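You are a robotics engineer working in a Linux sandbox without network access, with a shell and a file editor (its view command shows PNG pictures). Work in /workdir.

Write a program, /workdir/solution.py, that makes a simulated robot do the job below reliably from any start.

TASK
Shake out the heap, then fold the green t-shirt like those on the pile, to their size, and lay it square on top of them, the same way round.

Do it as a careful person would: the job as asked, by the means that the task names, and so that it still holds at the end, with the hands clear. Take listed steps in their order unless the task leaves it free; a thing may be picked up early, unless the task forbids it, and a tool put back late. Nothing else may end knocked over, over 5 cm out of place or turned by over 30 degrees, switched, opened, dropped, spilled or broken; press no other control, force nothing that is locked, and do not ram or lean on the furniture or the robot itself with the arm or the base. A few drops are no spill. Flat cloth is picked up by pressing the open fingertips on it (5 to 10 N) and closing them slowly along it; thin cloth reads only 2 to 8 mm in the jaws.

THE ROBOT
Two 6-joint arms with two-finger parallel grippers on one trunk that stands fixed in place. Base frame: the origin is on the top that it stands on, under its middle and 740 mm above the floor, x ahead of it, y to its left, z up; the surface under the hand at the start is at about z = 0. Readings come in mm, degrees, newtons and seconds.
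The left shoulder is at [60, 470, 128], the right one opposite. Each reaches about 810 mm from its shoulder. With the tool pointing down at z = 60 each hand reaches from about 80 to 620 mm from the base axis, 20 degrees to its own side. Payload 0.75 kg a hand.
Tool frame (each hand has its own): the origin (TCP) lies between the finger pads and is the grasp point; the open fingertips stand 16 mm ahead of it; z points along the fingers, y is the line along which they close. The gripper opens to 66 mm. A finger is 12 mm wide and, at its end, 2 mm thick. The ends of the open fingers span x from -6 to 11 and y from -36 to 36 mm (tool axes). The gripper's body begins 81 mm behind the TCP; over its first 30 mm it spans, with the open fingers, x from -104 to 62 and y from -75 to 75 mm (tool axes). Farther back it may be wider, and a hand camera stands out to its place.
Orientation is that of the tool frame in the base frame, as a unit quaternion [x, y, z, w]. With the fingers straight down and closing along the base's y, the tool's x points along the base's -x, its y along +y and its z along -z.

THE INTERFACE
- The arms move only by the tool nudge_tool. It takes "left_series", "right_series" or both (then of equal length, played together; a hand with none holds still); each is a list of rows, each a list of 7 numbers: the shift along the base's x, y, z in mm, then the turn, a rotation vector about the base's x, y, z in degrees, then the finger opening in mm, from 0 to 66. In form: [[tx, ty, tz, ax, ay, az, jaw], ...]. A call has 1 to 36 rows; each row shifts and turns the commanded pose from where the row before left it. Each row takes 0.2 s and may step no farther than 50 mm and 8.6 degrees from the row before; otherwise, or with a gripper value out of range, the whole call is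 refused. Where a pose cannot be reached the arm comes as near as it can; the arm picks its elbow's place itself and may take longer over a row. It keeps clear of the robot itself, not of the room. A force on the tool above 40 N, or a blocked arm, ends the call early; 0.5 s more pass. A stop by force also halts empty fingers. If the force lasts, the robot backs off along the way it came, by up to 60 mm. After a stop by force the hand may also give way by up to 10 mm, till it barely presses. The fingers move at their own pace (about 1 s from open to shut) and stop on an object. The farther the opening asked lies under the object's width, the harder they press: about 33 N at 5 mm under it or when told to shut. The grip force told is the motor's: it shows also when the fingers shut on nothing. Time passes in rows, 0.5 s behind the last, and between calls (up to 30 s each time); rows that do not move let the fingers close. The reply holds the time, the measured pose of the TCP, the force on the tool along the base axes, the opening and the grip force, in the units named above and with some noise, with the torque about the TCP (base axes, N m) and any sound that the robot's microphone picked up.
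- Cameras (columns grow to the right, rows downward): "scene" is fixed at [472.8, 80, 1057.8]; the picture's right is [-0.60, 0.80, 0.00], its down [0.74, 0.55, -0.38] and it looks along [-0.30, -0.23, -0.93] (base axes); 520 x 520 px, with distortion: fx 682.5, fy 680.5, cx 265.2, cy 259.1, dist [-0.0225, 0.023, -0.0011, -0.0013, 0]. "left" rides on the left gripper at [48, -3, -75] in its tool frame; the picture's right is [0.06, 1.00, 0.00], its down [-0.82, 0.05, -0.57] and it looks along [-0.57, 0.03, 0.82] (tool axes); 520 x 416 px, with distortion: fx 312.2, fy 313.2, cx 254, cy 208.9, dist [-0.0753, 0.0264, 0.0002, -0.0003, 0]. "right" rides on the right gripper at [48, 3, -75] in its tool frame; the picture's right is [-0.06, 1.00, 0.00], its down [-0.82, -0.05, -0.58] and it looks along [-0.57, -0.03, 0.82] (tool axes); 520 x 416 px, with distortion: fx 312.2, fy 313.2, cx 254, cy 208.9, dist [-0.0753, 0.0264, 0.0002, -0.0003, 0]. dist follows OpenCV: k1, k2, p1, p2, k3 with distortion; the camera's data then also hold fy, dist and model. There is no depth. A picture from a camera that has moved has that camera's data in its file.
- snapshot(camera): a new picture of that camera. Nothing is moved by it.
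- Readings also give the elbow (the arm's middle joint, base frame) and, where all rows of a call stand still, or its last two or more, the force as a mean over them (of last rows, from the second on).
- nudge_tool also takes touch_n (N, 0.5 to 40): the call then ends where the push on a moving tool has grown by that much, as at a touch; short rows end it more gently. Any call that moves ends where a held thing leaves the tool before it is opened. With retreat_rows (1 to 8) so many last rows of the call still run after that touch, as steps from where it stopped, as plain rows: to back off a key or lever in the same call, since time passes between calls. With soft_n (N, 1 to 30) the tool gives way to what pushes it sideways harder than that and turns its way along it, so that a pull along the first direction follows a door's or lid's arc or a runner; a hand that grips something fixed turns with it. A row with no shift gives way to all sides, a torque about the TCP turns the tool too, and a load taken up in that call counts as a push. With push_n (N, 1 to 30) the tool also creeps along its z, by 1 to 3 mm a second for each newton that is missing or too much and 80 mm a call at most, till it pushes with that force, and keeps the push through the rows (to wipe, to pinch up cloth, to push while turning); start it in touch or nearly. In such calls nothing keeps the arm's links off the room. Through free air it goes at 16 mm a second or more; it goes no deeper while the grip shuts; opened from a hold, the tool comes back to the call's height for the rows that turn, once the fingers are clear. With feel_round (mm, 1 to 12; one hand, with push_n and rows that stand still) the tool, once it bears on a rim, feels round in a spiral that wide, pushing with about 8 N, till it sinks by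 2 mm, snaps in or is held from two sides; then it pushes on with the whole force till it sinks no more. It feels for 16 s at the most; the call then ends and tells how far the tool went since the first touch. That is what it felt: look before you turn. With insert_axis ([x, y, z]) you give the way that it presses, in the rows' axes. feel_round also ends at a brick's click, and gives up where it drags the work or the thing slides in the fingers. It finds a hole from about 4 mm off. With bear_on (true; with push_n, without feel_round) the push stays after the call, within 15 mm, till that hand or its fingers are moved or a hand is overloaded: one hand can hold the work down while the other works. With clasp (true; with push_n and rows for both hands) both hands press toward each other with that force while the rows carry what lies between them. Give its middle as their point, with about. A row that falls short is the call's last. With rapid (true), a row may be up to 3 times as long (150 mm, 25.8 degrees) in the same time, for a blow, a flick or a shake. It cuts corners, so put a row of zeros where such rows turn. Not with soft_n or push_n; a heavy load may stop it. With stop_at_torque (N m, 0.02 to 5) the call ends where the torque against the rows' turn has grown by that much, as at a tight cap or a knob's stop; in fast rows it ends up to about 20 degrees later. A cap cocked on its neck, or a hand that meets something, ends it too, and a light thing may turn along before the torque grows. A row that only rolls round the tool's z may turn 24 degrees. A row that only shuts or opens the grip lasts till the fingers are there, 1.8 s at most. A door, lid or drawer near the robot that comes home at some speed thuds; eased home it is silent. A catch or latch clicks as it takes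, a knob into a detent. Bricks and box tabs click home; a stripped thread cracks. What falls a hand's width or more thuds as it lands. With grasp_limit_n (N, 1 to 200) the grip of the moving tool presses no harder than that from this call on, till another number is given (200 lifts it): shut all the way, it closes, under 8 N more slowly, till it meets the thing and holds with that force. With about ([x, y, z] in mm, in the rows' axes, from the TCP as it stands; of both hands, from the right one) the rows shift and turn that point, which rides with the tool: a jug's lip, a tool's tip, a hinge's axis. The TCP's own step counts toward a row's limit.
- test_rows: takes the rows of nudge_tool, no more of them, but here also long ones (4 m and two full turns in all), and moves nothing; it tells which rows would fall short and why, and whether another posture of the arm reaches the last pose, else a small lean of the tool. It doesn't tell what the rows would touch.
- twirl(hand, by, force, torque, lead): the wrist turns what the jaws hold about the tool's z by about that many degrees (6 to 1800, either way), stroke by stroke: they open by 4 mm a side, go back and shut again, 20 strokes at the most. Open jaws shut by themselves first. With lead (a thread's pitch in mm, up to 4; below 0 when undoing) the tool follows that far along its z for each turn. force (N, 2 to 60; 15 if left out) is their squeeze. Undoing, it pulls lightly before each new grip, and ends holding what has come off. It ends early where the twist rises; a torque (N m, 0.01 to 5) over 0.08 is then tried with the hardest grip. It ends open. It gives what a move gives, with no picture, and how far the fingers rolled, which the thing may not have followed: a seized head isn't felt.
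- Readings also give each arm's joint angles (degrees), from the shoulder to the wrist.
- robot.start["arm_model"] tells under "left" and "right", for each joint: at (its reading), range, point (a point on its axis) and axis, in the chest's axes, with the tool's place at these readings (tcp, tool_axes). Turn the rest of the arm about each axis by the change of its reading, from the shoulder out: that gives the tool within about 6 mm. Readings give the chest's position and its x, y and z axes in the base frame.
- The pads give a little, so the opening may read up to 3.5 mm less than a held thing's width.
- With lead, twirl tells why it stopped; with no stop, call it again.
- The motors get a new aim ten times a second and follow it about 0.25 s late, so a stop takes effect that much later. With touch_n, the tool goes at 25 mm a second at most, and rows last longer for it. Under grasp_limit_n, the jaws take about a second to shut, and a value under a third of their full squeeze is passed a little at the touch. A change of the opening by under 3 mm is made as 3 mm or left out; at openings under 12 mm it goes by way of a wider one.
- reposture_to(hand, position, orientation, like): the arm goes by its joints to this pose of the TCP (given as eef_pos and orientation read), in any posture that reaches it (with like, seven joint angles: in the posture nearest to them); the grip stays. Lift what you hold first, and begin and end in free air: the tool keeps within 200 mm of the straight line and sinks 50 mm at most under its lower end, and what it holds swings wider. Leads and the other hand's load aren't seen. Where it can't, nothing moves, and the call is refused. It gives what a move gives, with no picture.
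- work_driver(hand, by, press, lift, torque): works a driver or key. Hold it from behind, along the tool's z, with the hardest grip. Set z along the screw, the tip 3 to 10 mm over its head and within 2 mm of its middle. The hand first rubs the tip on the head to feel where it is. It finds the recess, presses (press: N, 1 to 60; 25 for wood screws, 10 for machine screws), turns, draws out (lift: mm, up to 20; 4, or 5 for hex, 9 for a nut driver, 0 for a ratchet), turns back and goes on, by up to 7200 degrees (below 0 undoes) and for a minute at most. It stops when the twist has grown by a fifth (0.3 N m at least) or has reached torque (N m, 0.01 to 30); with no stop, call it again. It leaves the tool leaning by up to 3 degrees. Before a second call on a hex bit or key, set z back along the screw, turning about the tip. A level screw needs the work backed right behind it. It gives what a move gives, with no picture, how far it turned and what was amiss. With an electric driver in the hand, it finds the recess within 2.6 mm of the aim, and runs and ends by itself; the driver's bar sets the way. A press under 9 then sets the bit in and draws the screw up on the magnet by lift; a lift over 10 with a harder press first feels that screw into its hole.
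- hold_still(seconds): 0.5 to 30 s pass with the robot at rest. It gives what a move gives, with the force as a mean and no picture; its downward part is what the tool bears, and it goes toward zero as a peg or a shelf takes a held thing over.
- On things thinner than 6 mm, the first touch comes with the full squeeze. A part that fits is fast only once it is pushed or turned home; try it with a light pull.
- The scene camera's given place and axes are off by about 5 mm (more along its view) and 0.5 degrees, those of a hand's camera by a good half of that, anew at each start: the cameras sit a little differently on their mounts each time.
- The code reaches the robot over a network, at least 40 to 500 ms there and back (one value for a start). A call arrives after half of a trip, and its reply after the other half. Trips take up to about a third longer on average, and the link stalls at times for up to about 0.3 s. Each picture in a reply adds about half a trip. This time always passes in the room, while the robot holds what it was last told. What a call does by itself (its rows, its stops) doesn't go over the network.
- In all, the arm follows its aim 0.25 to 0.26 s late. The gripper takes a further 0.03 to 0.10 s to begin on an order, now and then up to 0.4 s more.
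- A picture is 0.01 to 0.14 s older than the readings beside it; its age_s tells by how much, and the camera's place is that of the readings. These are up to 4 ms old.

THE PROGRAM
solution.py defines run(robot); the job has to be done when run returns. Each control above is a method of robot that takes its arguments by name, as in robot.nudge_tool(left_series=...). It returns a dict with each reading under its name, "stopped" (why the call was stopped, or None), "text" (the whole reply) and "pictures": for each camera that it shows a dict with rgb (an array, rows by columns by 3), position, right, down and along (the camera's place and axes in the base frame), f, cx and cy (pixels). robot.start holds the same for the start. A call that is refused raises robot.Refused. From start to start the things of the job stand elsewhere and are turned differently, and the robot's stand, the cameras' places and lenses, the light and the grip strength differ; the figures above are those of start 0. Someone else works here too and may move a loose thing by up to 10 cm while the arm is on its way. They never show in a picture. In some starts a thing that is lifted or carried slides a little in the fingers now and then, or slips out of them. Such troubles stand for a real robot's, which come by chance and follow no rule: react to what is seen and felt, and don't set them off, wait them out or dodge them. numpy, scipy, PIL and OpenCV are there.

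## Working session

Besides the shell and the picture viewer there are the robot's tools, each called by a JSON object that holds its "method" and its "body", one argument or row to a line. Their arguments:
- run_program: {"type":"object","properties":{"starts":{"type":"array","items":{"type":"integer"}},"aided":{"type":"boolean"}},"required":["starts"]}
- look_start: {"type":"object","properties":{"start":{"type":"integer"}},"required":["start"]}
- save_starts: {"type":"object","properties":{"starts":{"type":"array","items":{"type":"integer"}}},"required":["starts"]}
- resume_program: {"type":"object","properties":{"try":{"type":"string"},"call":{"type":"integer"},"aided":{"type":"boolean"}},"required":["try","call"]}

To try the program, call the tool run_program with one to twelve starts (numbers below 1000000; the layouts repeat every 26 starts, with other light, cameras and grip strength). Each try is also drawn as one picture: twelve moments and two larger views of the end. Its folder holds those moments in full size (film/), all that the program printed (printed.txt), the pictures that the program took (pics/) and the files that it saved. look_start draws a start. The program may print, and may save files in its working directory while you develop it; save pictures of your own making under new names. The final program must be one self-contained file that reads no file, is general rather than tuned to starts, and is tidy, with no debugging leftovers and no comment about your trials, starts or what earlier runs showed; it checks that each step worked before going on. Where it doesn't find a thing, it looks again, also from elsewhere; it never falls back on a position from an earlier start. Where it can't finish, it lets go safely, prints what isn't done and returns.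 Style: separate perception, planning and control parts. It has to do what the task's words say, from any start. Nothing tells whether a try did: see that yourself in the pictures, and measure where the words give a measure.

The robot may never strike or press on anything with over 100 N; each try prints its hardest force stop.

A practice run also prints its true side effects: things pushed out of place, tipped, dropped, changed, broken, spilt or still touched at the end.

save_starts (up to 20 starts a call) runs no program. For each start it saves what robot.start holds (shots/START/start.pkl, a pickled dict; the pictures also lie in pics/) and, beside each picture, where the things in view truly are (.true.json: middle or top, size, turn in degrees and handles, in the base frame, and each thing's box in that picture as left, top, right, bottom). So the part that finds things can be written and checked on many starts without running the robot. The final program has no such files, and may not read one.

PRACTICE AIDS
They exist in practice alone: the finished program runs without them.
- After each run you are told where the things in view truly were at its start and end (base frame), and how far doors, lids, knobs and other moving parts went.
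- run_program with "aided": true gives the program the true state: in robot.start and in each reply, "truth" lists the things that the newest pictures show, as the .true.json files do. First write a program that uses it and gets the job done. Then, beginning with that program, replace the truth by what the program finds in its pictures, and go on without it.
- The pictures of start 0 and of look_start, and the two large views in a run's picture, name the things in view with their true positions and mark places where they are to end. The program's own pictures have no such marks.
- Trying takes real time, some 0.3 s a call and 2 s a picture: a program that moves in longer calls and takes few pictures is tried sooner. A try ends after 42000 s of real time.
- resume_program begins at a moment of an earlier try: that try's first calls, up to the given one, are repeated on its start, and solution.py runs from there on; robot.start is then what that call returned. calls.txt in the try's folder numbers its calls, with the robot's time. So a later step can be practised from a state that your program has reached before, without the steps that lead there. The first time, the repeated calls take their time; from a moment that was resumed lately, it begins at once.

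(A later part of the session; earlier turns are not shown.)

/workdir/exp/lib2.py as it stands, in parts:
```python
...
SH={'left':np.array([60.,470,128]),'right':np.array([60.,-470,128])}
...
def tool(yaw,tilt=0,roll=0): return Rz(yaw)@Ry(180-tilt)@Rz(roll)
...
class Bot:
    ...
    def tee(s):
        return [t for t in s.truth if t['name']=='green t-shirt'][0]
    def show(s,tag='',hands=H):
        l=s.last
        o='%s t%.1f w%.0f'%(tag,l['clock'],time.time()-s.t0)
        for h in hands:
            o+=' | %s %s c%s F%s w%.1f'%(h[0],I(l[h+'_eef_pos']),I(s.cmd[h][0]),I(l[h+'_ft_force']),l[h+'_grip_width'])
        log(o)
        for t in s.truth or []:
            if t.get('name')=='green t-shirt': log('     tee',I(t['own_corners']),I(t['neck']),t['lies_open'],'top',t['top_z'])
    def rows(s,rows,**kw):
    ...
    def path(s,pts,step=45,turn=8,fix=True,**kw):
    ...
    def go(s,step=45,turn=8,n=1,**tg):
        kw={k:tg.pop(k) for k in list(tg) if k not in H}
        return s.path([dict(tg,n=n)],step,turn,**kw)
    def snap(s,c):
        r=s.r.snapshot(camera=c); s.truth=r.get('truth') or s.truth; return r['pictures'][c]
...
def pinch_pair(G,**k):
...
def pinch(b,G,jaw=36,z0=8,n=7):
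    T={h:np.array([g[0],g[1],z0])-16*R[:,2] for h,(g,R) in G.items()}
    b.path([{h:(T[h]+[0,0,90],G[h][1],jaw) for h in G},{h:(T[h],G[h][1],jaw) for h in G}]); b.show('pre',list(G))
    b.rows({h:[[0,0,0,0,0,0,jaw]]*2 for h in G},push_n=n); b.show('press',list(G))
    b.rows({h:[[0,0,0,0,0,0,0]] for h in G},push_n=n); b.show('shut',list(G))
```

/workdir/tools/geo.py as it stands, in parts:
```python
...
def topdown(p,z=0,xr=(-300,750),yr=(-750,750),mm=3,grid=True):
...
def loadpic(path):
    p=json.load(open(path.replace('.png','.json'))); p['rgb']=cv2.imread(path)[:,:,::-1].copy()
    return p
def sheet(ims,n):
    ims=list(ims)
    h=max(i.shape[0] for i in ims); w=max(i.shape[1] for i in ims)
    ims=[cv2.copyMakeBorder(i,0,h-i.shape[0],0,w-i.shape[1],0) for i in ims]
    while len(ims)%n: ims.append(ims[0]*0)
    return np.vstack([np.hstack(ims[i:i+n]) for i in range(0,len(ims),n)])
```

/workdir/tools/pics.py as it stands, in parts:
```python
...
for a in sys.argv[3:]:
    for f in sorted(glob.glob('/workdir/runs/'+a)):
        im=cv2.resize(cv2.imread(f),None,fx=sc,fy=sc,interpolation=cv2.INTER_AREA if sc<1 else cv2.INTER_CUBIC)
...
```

View /workdir/view/a.png

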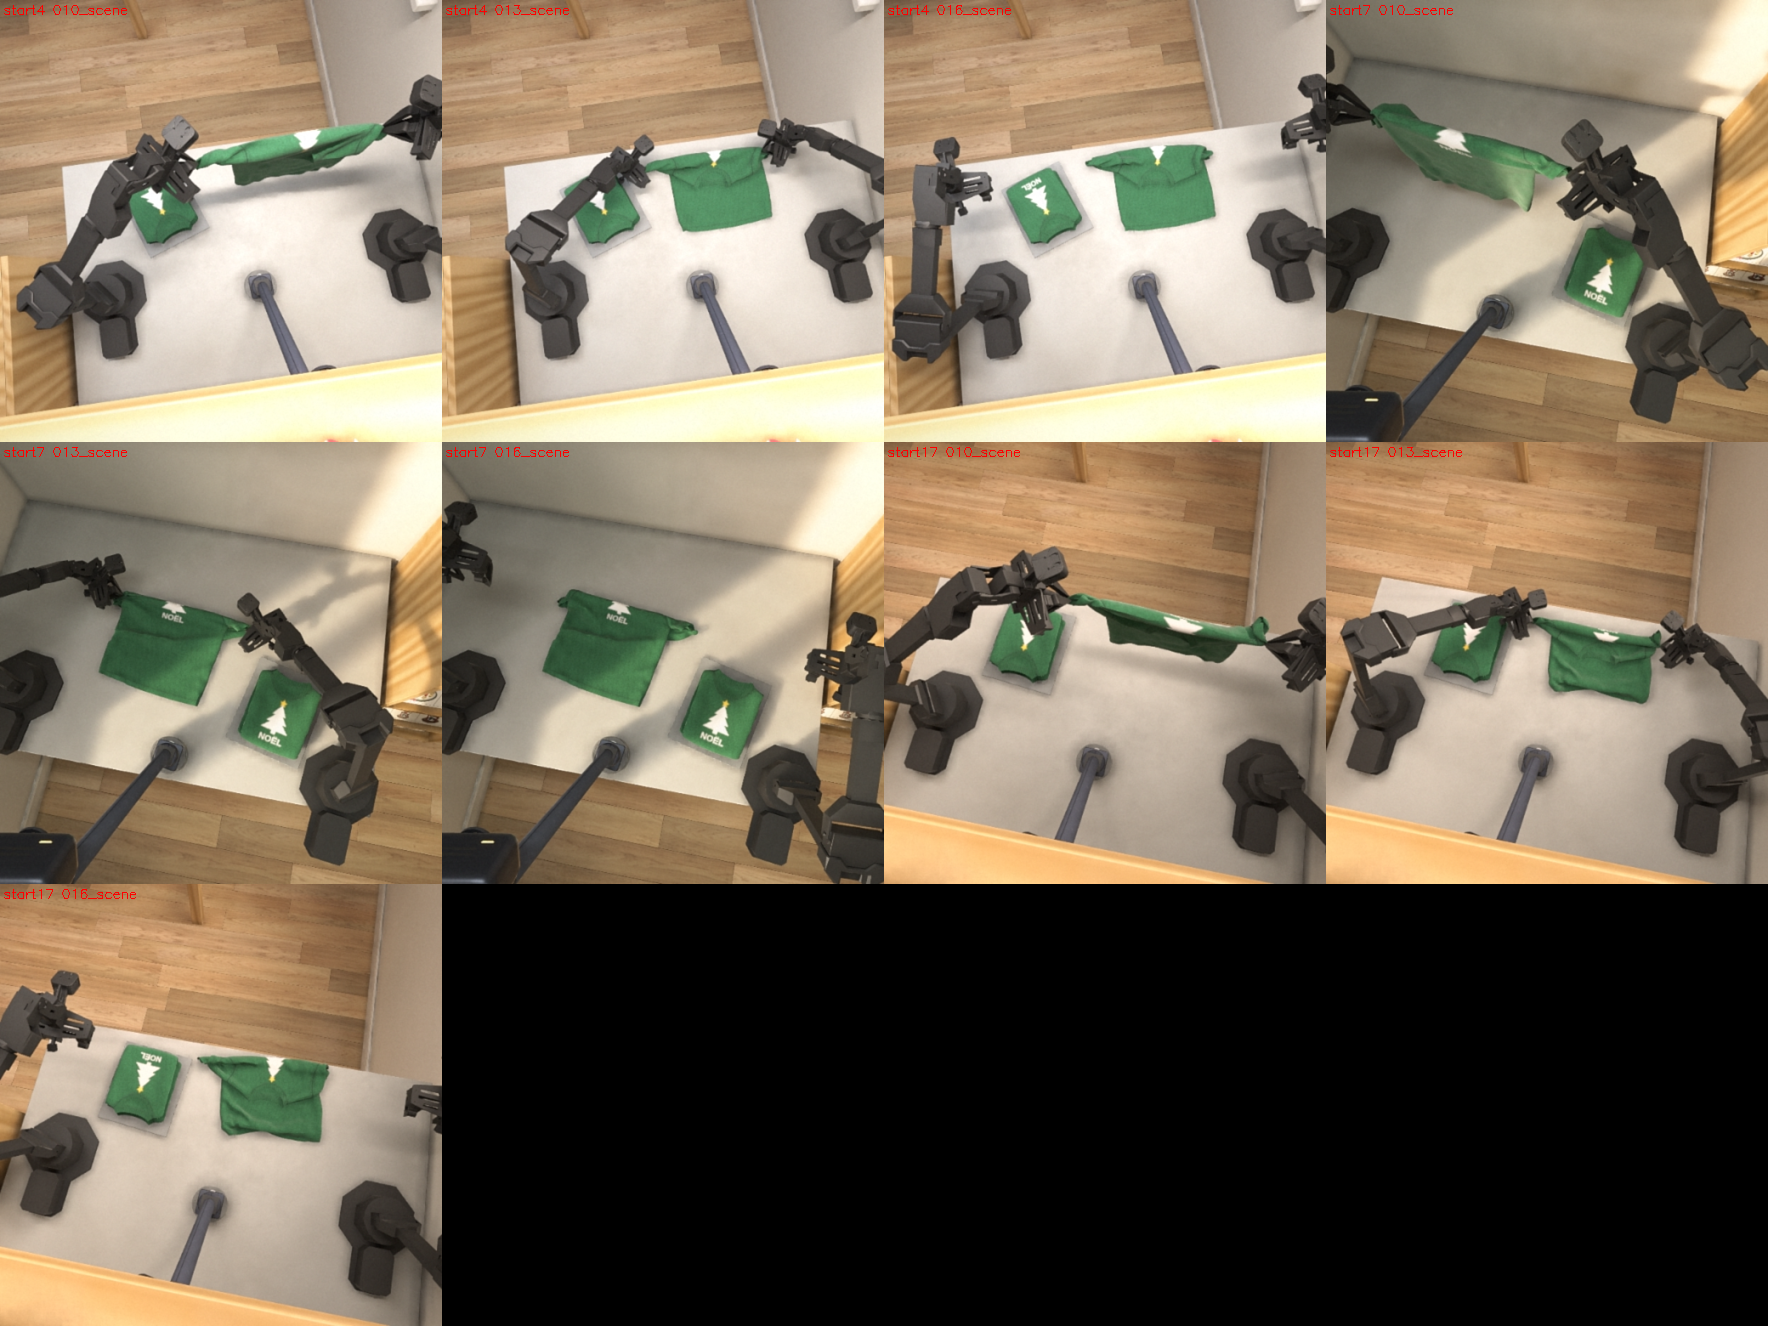

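```bash
cd /workdir; cat > exp/e4.py <<'E'
def U(v): v=np.array(v,float)[:2]; return v/np.linalg.norm(v)
def ang(v): return np.degrees(np.arctan2(v[1],v[0]))
def P(xy,z): return np.array([xy[0],xy[1],z],float)
PARK={'left':([280,420,290],tool(-10),66),'right':([280,-420,290],tool(10),66)}
def park(b,hs=H): b.path([{h:(b.cmd[h][0]+[0,0,70],) for h in hs},{h:PARK[h] for h in hs}])
def spread(b):
    t=b.tee(); c=np.array(t['centre']); S=sorted([np.array(p) for p in t['own_corners'][2:]],key=lambda p:-p[1])
    G={}
    for h,p in zip(H,S):
        u=U(c-p); G[h]=(p[:2]+u*12,ang(u))
    G=pinch_pair(G)
    b.go(**{h:([g[0]+(SH[h][0]-g[0])*.1,g[1]+(SH[h][1]-g[1])*.1,200],R) for h,(g,R) in G.items()})
    pinch(b,G)
    yc=-130 if c[1]<0 else 130
    def both(x,z,w,t): return {'left':([x,yc+w/2,z],tool(-60,t)),'right':([x,yc-w/2,z],tool(60,t))}
    b.path([{h:(b.cmd[h][0]+[0,0,120],) for h in H},both(280,380,340,40),both(280,380,410,40)]); b.show('up')
    b.path([both(280,310,400,40),both(280,310,400,40),both(280,390,410,40),both(280,390,410,40)],step=140,turn=25,rapid=True); b.show('shaken')
    b.path([both(180,330,410,30),both(180,260,410,25),both(300,120,410,25),both(410,35,410,25)]); b.show('laid')
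    b.rows({h:[[0,0,0,0,0,0,30]] for h in H}); park(b); b.snap('scene'); b.show('done')
    return yc
def relay(b,yc):
    t=b.tee(); K=np.array(t['own_corners'])[:,:2]
    backup=K[1][1]>K[0][1]
    A,B=sorted(K[:2],key=lambda p:-p[1]); v=U(A-B); u=np.array([v[1],-v[0]])
    G=pinch_pair({'left':(A-v*16+u*16,ang(u)-45),'right':(B+v*16+u*16,ang(u)+45)})
    pinch(b,G,jaw=30)
    yc=np.sign(yc)*165; w=262
    def both(x,z): return {'left':([x,yc+w/2,z],G['left'][1]),'right':([x,yc-w/2,z],G['right'][1])}
    b.path([{h:(b.cmd[h][0]+[0,0,80],) for h in H},both(270,430)]); b.show('up'); b.snap('scene')
    if backup: b.path([both(390,400),both(390,340),both(260,170),both(115,30)])
    else: b.path([both(160,400),both(160,340),both(290,170),both(435,30)])
    b.show('laid')
    b.rows({h:[[0,0,0,0,0,0,30]] for h in H}); park(b); b.snap('scene'); b.show('done')
def fold1(b,h,g,q,a,height,jaw=30,tilt=15):
    G=pinch_pair({h:(g,a)},tilt=tilt); R=G[h][1]
    pinch(b,G,jaw=jaw)
    pts=[{h:(P(g+(q-g)*(1-np.cos(t))/2,8+height*np.sin(t)+8*t/np.pi)-16*R[:,2],R)} for t in np.linspace(0,np.pi,7)[1:]]
    b.path(pts,step=35); b.show('folded',[h])
    b.rows({h:[[0,0,0,0,0,0,25]]}); park(b,[h]); b.snap('scene'); b.show('done',[h])
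def sides(b,var):
    t=b.tee(); K=np.array(t['own_corners'])[:,:2]; m=K[:2].mean(0); u=U(np.array(t['neck'])[:2]-m); v=np.array([-u[1],u[0]])
    if v[1]<0: v=-v
    for h,sg in(('left',1),('right',-1)):
        hem=max(K[:2],key=lambda p:sg*p@v); sl=max(K[2:],key=lambda p:sg*p@v)
        def mirror(p): return p-2*v*((p-m)@v-sg*92)
        gs=m+u*((sl-m)@u-15)+v*sg*(sg*(sl-m)@v-30); gh=hem+u*20-v*sg*10
        ga=m+u*150+v*sg*140
        if var==0: seq=[(gs,ang(u),90),(gh,ang(u),40)]
        elif var==1: seq=[(gs,ang(v),90),(gh,ang(v),40)]
        else: seq=[(ga,ang(u),45)]
        for g,a,ht in seq: fold1(b,h,g,mirror(g),a,ht,tilt=0)
def run(robot):
    b=Bot(robot); x=int(b.tee()['centre'][0]); var={220:0,176:1,193:0,190:2,171:1,230:0}.get(x,0)
    yc=spread(b); relay(b,yc); sides(b,var)
E
cat exp/lib2.py exp/e4.py > solution.py
```

```text
(no output)
```

{"method": "run_program", "body": {
  "starts": [17,4,25,7,21,6],
  "aided": true
}}

```text
start 17: the program ran to its end; ended at 119 s after 47 calls; force stops 0; side effects: none; picture: runs/008_start17/film.png
truly, at the start (base frame, mm): green t-shirt middle [220.0, -133.0, 32.0], its own corners (two of the hem, then the upper outer ends) [[295.0, -107.0, 1.0], [228.0, -134.0, 1.0], [146.0, -51.0, 1.0], [294.0, -192.0, 1.0]], the middle of its top edge [134.0, -134.0, 5.0], 20% lying open; folded green t-shirt middle [302.0, 280.0, 39.0], turned 87.0 degrees; folded green t-shirt middle [292.0, 281.0, 18.0], turned 85.0 degrees; pile board middle [296.0, 275.0, 4.0], turned 86.0 degrees
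truly, at the end (base frame, mm): green t-shirt middle [310.0, -192.0, 14.0], its own corners (two of the hem, then the upper outer ends) [[99.0, -239.0, 14.0], [144.0, -117.0, 14.0], [450.0, -139.0, 6.0], [450.0, -286.0, 2.0]], the middle of its top edge [331.0, -176.0, 3.0], 45% lying open; folded green t-shirt middle [302.0, 280.0, 39.0], turned 87.0 degrees; folded green t-shirt middle [292.0, 281.0, 18.0], turned 85.0 degrees; pile board middle [296.0, 275.0, 4.0], turned 86.0 degrees

start 4: the program ran to its end; ended at 106 s after 47 calls; force stops 0; side effects: none; picture: runs/008_start4/film.png
truly, at the start (base frame, mm): green t-shirt middle [176.0, -69.0, 32.0], its own corners (two of the hem, then the upper outer ends) [[249.0, -99.0, 1.0], [181.0, -75.0, 1.0], [175.0, 42.0, 1.0], [192.0, -162.0, 1.0]], the middle of its top edge [111.0, -11.0, 5.0], 20% lying open; folded green t-shirt middle [312.0, 275.0, 39.0], turned 109.0 degrees; folded green t-shirt middle [303.0, 267.0, 18.0], turned 106.0 degrees; pile board middle [308.0, 269.0, 4.0], turned 107.0 degrees
truly, at the end (base frame, mm): green t-shirt middle [282.0, -156.0, 13.0], its own corners (two of the hem, then the upper outer ends) [[105.0, -319.0, 5.0], [124.0, -76.0, 4.0], [319.0, -54.0, 2.0], [353.0, -223.0, 8.0]], the middle of its top edge [421.0, -145.0, 5.0], 52% lying open; folded green t-shirt middle [312.0, 275.0, 39.0], turned 109.0 degrees; folded green t-shirt middle [303.0, 267.0, 18.0], turned 106.0 degrees; pile board middle [308.0, 269.0, 4.0], turned 107.0 degrees

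start 25: the program ran to its end; ended at 76 s after 33 calls; force stops 0; side effects: none; picture: runs/008_start25/film.png
truly, at the start (base frame, mm): green t-shirt middle [190.0, -146.0, 32.0], its own corners (two of the hem, then the upper outer ends) [[266.0, -122.0, 1.0], [198.0, -147.0, 1.0], [119.0, -62.0, 1.0], [262.0, -207.0, 1.0]], the middle of its top edge [103.0, -144.0, 5.0], 21% lying open; folded green t-shirt middle [372.0, 315.0, 39.0], turned 95.0 degrees; folded green t-shirt middle [360.0, 308.0, 18.0], turned 92.0 degrees; pile board middle [367.0, 310.0, 4.0], turned 94.0 degrees
truly, at the end (base frame, mm): green t-shirt middle [297.0, -196.0, 13.0], its own corners (two of the hem, then the upper outer ends) [[104.0, -314.0, 11.0], [98.0, -103.0, 14.0], [330.0, -27.0, 1.0], [386.0, -340.0, 11.0]], the middle of its top edge [375.0, -203.0, 2.0], 56% lying open; folded green t-shirt middle [372.0, 315.0, 39.0], turned 95.0 degrees; folded green t-shirt middle [360.0, 308.0, 18.0], turned 92.0 degrees; pile board middle [367.0, 310.0, 4.0], turned 94.0 degrees

start 7: the program crashed; ended at 67 s after 29 calls; force stops 0; side effects: none; picture: runs/008_start7/film.png
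truly, at the start (base frame, mm): green t-shirt middle [193.0, 193.0, 32.0], its own corners (two of the hem, then the upper outer ends) [[126.0, 152.0, 1.0], [186.0, 193.0, 1.0], [284.0, 130.0, 1.0], [109.0, 235.0, 1.0]], the middle of its top edge [278.0, 213.0, 5.0], 20% lying open; folded green t-shirt middle [202.0, -261.0, 39.0], turned -96.0 degrees; folded green t-shirt middle [212.0, -261.0, 18.0], turned -98.0 degrees; pile board middle [208.0, -257.0, 4.0], turned -97.0 degrees; advent wreath leaflet middle [470.0, -788.0, 93.0], turned -83.0 degrees
truly, at the end (base frame, mm): green t-shirt middle [227.0, 258.0, 16.0], its own corners (two of the hem, then the upper outer ends) [[418.0, 291.0, 32.0], [140.0, 233.0, 21.0], [229.0, 49.0, 4.0], [132.0, 328.0, 1.0]], the middle of its top edge [190.0, 230.0, 5.0], 35% lying open; folded green t-shirt middle [202.0, -261.0, 39.0], turned -96.0 degrees; folded green t-shirt middle [212.0, -261.0, 18.0], turned -98.0 degrees; pile board middle [208.0, -257.0, 4.0], turned -97.0 degrees
Traceback (most recent call last):
  File "solution.py", line 185, in run
    yc=spread(b); relay(b,yc); sides(b,var)
                               ~~~~~^^^^^^^
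  File "solution.py", line 182, in sides
    for g,a,ht in seq: fold1(b,h,g,mirror(g),a,ht,tilt=0)
                       ~~~~~^^^^^^^^^^^^^^^^^^^^^^^^^^^^^
  File "solution.py", line 169, in fold1
    b.path(pts,step=35); b.show('folded',[h])
    ~~~~~~^^^^^^^^^^^^^
  File "solution.py", line 88, in path
    if fix: R=near(h,p,R)
              ~~~~^^^^^^^
  File "solution.py", line 48, in near
    raise Exception('unreachable %s %s'%(h,p))
Exception: unreachable left [ 74.47445245 381.16248954  32.        ]

start 21: the program crashed; ended at 18 s after 10 calls; force stops 0; side effects: none; picture: runs/008_start21/film.png
truly, at the start (base frame, mm): green t-shirt middle [171.0, 190.0, 32.0], its own corners (two of the hem, then the upper outer ends) [[93.0, 178.0, 1.0], [164.0, 193.0, 1.0], [230.0, 97.0, 1.0], [109.0, 262.0, 1.0]], the middle of its top edge [257.0, 176.0, 5.0], 20% lying open; advent wreath leaflet middle [301.0, -812.0, 93.0], turned -87.0 degrees; folded green t-shirt middle [53.0, -236.0, 39.0], turned -81.0 degrees
truly, at the end (base frame, mm): green t-shirt middle [171.0, 190.0, 32.0], its own corners (two of the hem, then the upper outer ends) [[93.0, 178.0, 1.0], [164.0, 193.0, 1.0], [230.0, 97.0, 1.0], [109.0, 262.0, 1.0]], the middle of its top edge [257.0, 176.0, 5.0], 20% lying open; folded green t-shirt middle [53.0, -236.0, 39.0], turned -81.0 degrees; folded green t-shirt middle [64.0, -228.0, 18.0], turned -84.0 degrees; pile board middle [57.0, -231.0, 4.0], turned -83.0 degrees
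Traceback (most recent call last):
  File "solution.py", line 185, in run
    yc=spread(b); relay(b,yc); sides(b,var)
                  ~~~~~^^^^^^
  File "solution.py", line 156, in relay
    G=pinch_pair({'left':(A-v*16+u*16,ang(u)-45),'right':(B+v*16+u*16,ang(u)+45)})
  File "solution.py", line 126, in pinch_pair
    raise Exception('no pair')
Exception: no pair

start 6: the program ran to its end; ended at 110 s after 47 calls; force stops 0; side effects: none; picture: runs/008_start6/film.png
truly, at the start (base frame, mm): green t-shirt middle [230.0, -170.0, 32.0], its own corners (two of the hem, then the upper outer ends) [[309.0, -176.0, 1.0], [237.0, -175.0, 1.0], [195.0, -66.0, 1.0], [274.0, -254.0, 1.0]], the middle of its top edge [150.0, -136.0, 5.0], 21% lying open; folded green t-shirt middle [288.0, 268.0, 39.0], turned 112.0 degrees; folded green t-shirt middle [280.0, 257.0, 18.0], turned 109.0 degrees; pile board middle [285.0, 261.0, 4.0], turned 110.0 degrees
truly, at the end (base frame, mm): green t-shirt middle [282.0, -195.0, 11.0], its own corners (two of the hem, then the upper outer ends) [[99.0, -260.0, 17.0], [118.0, -51.0, 2.0], [318.0, -88.0, 9.0], [356.0, -303.0, 9.0]], the middle of its top edge [446.0, -178.0, 2.0], 65% lying open; folded green t-shirt middle [288.0, 268.0, 39.0], turned 112.0 degrees; folded green t-shirt middle [280.0, 257.0, 18.0], turned 109.0 degrees; pile board middle [285.0, 261.0, 4.0], turned 110.0 degrees
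```

```bash
cd /workdir; grep -h -e '!' -e shut runs/008_start{17,4,25,6,21}/log.txt | sed 's/ c\[[^]]*\]//g' | cut -c1-130; cat > tools/tops.py <<'E'
import sys,glob
from geo import *
n=int(sys.argv[1]); mm=float(sys.argv[2]); rows=[]
for a in sys.argv[3:]:
    ims=[]
    for f in sorted(glob.glob('/workdir/runs/'+a)):
        if f.endswith('000_scene.png') or not f.endswith('scene.png'): continue
        st=int(f.split('/')[3].split('start')[1].split('_')[0])%26
        im=topdown(loadpic(f),xr=(0,540),yr=(-130,450) if st in(1,7,8,15,19,21) else (-450,130),mm=mm)
        cv2.putText(im,f.split('/')[3][9:]+' '+f.split('/')[-1][:3],(23,28),0,0.5,(0,0,255),1); ims.append(im)
    ims=ims[-n:]
    rows+=ims+[ims[0]*0]*(n-len(ims))
cv2.imwrite('/workdir/view/a.png',sheet(rows,n))
E
python3 tools/tops.py 7 2.2 '008_start'{17,4,25,6,7}'/pics/*.png'
```

```text
shut t12.0 w100 | l [148, -60, 23] F[-2, 6, 8] w4.3 | r [283, -182, 22] F[2, 1, 9] w6.5
shut t41.8 w315 | l [221, -47, 22] F[0, 6, 10] w3.2 | r [242, -280, 19] F[0, 0, 9] w3.2
     ! the right upper arm leant on something, up to 33 N
     ! stopped in row 7 (right hand): the arm was blocked; the commanded pose is now the measured one
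shut t58.5 w406 | l [421, -25, 22] F[-5, 8, 8] w3.2
shut t78.7 w507 | l [157, -39, 22] F[2, -4, 9] w3.6
shut t95.9 w601 | r [432, -307, 19] F[0, 0, 8] w2.9
shut t112.4 w690 | r [114, -297, 15] F[1, 0, 9] w2.9
shut t12.2 w96 | l [177, 36, 19] F[-1, 3, 8] w2.6 | r [193, -153, 22] F[1, -1, 8] w6.0
shut t36.5 w271 | l [206, -58, 20] F[0, 4, 9] w2.9 | r [179, -289, 19] F[1, 2, 8] w3.6
shut t55.4 w364 | l [327, -16, 18] F[-2, 4, 8] w4.2
shut t70.3 w445 | l [136, -64, 16] F[0, -2, 9] w4.7
shut t88.4 w541 | r [360, -290, 20] F[-1, 0, 9] w4.2
     ! the right upper arm leant on something, up to 67 N
     ! stopped in row 7 (right hand): the arm was blocked (upper arm on something outside); the commanded pose is now the measured
     ! the right upper arm leant on something, up to 27 N
shut t100.8 w587 | r [200, -367, 190] F[2, 1, 2] w0.0
     ! the right upper arm leant on something, up to 38 N
     ! stopped in row 3 (right hand): the arm was blocked; the commanded pose is now the measured one
shut t11.5 w91 | l [125, -71, 17] F[-1, 4, 9] w6.2 | r [252, -198, 21] F[2, 1, 9] w5.8
shut t35.9 w296 | l [210, -39, 18] F[0, 2, 9] w2.2 | r [226, -283, 20] F[2, -1, 10] w3.6
shut t57.6 w404 | l [251, -64, 18] F[-1, 2, 8] w2.4
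shut t70.2 w452 | r [248, -341, 18] F[0, 1, 12] w1.9
shut t11.6 w89 | l [199, -77, 17] F[-1, 3, 8] w7.3 | r [267, -243, 21] F[0, 0, 8] w5.5
shut t37.2 w315 | l [237, -43, 18] F[-1, 4, 9] w3.4 | r [231, -282, 19] F[0, -1, 10] w4.5
shut t55.3 w414 | l [335, -56, 19] F[-1, 3, 9] w3.6
shut t78.2 w523 | l [140, -69, 17] F[-1, 2, 10] w3.0
shut t94.1 w599 | r [340, -272, 18] F[-2, 0, 8] w2.9
shut t104.6 w643 | r [119, -292, 16] F[2, 0, 12] w4.5
     ! left hand out of reach, approached as far as the arm can: row 15 (row 15: joint 6 at its end (1 is at the shoulder); short 
     ! left hand out of reach, approached as far as the arm can: row 1 (row 1: joint 6 at its end (1 is at the shoulder); short by
shut t8.7 w5 | l [136, 293, 205] F[2, -2, 2] w0.0 | r [231, 20, 173] F[1, -2, 2] w0.0
     ! left hand out of reach, approached as far as the arm can: row 9 (row 9: joint 6 at its end (1 is at the shoulder); short by
     ! left hand out of reach, approached as far as the arm can: row 1 (row 1: joint 6 at its end (1 is at the shoulder); short by
     ! left hand out of reach, approached as far as the arm can: row 1 (row 1: joint 6 at its end (1 is at the shoulder); short by
     ! left hand out of reach, approached as far as the arm can: row 1 (row 1: joint 6 at its end (1 is at the shoulder); short by
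```

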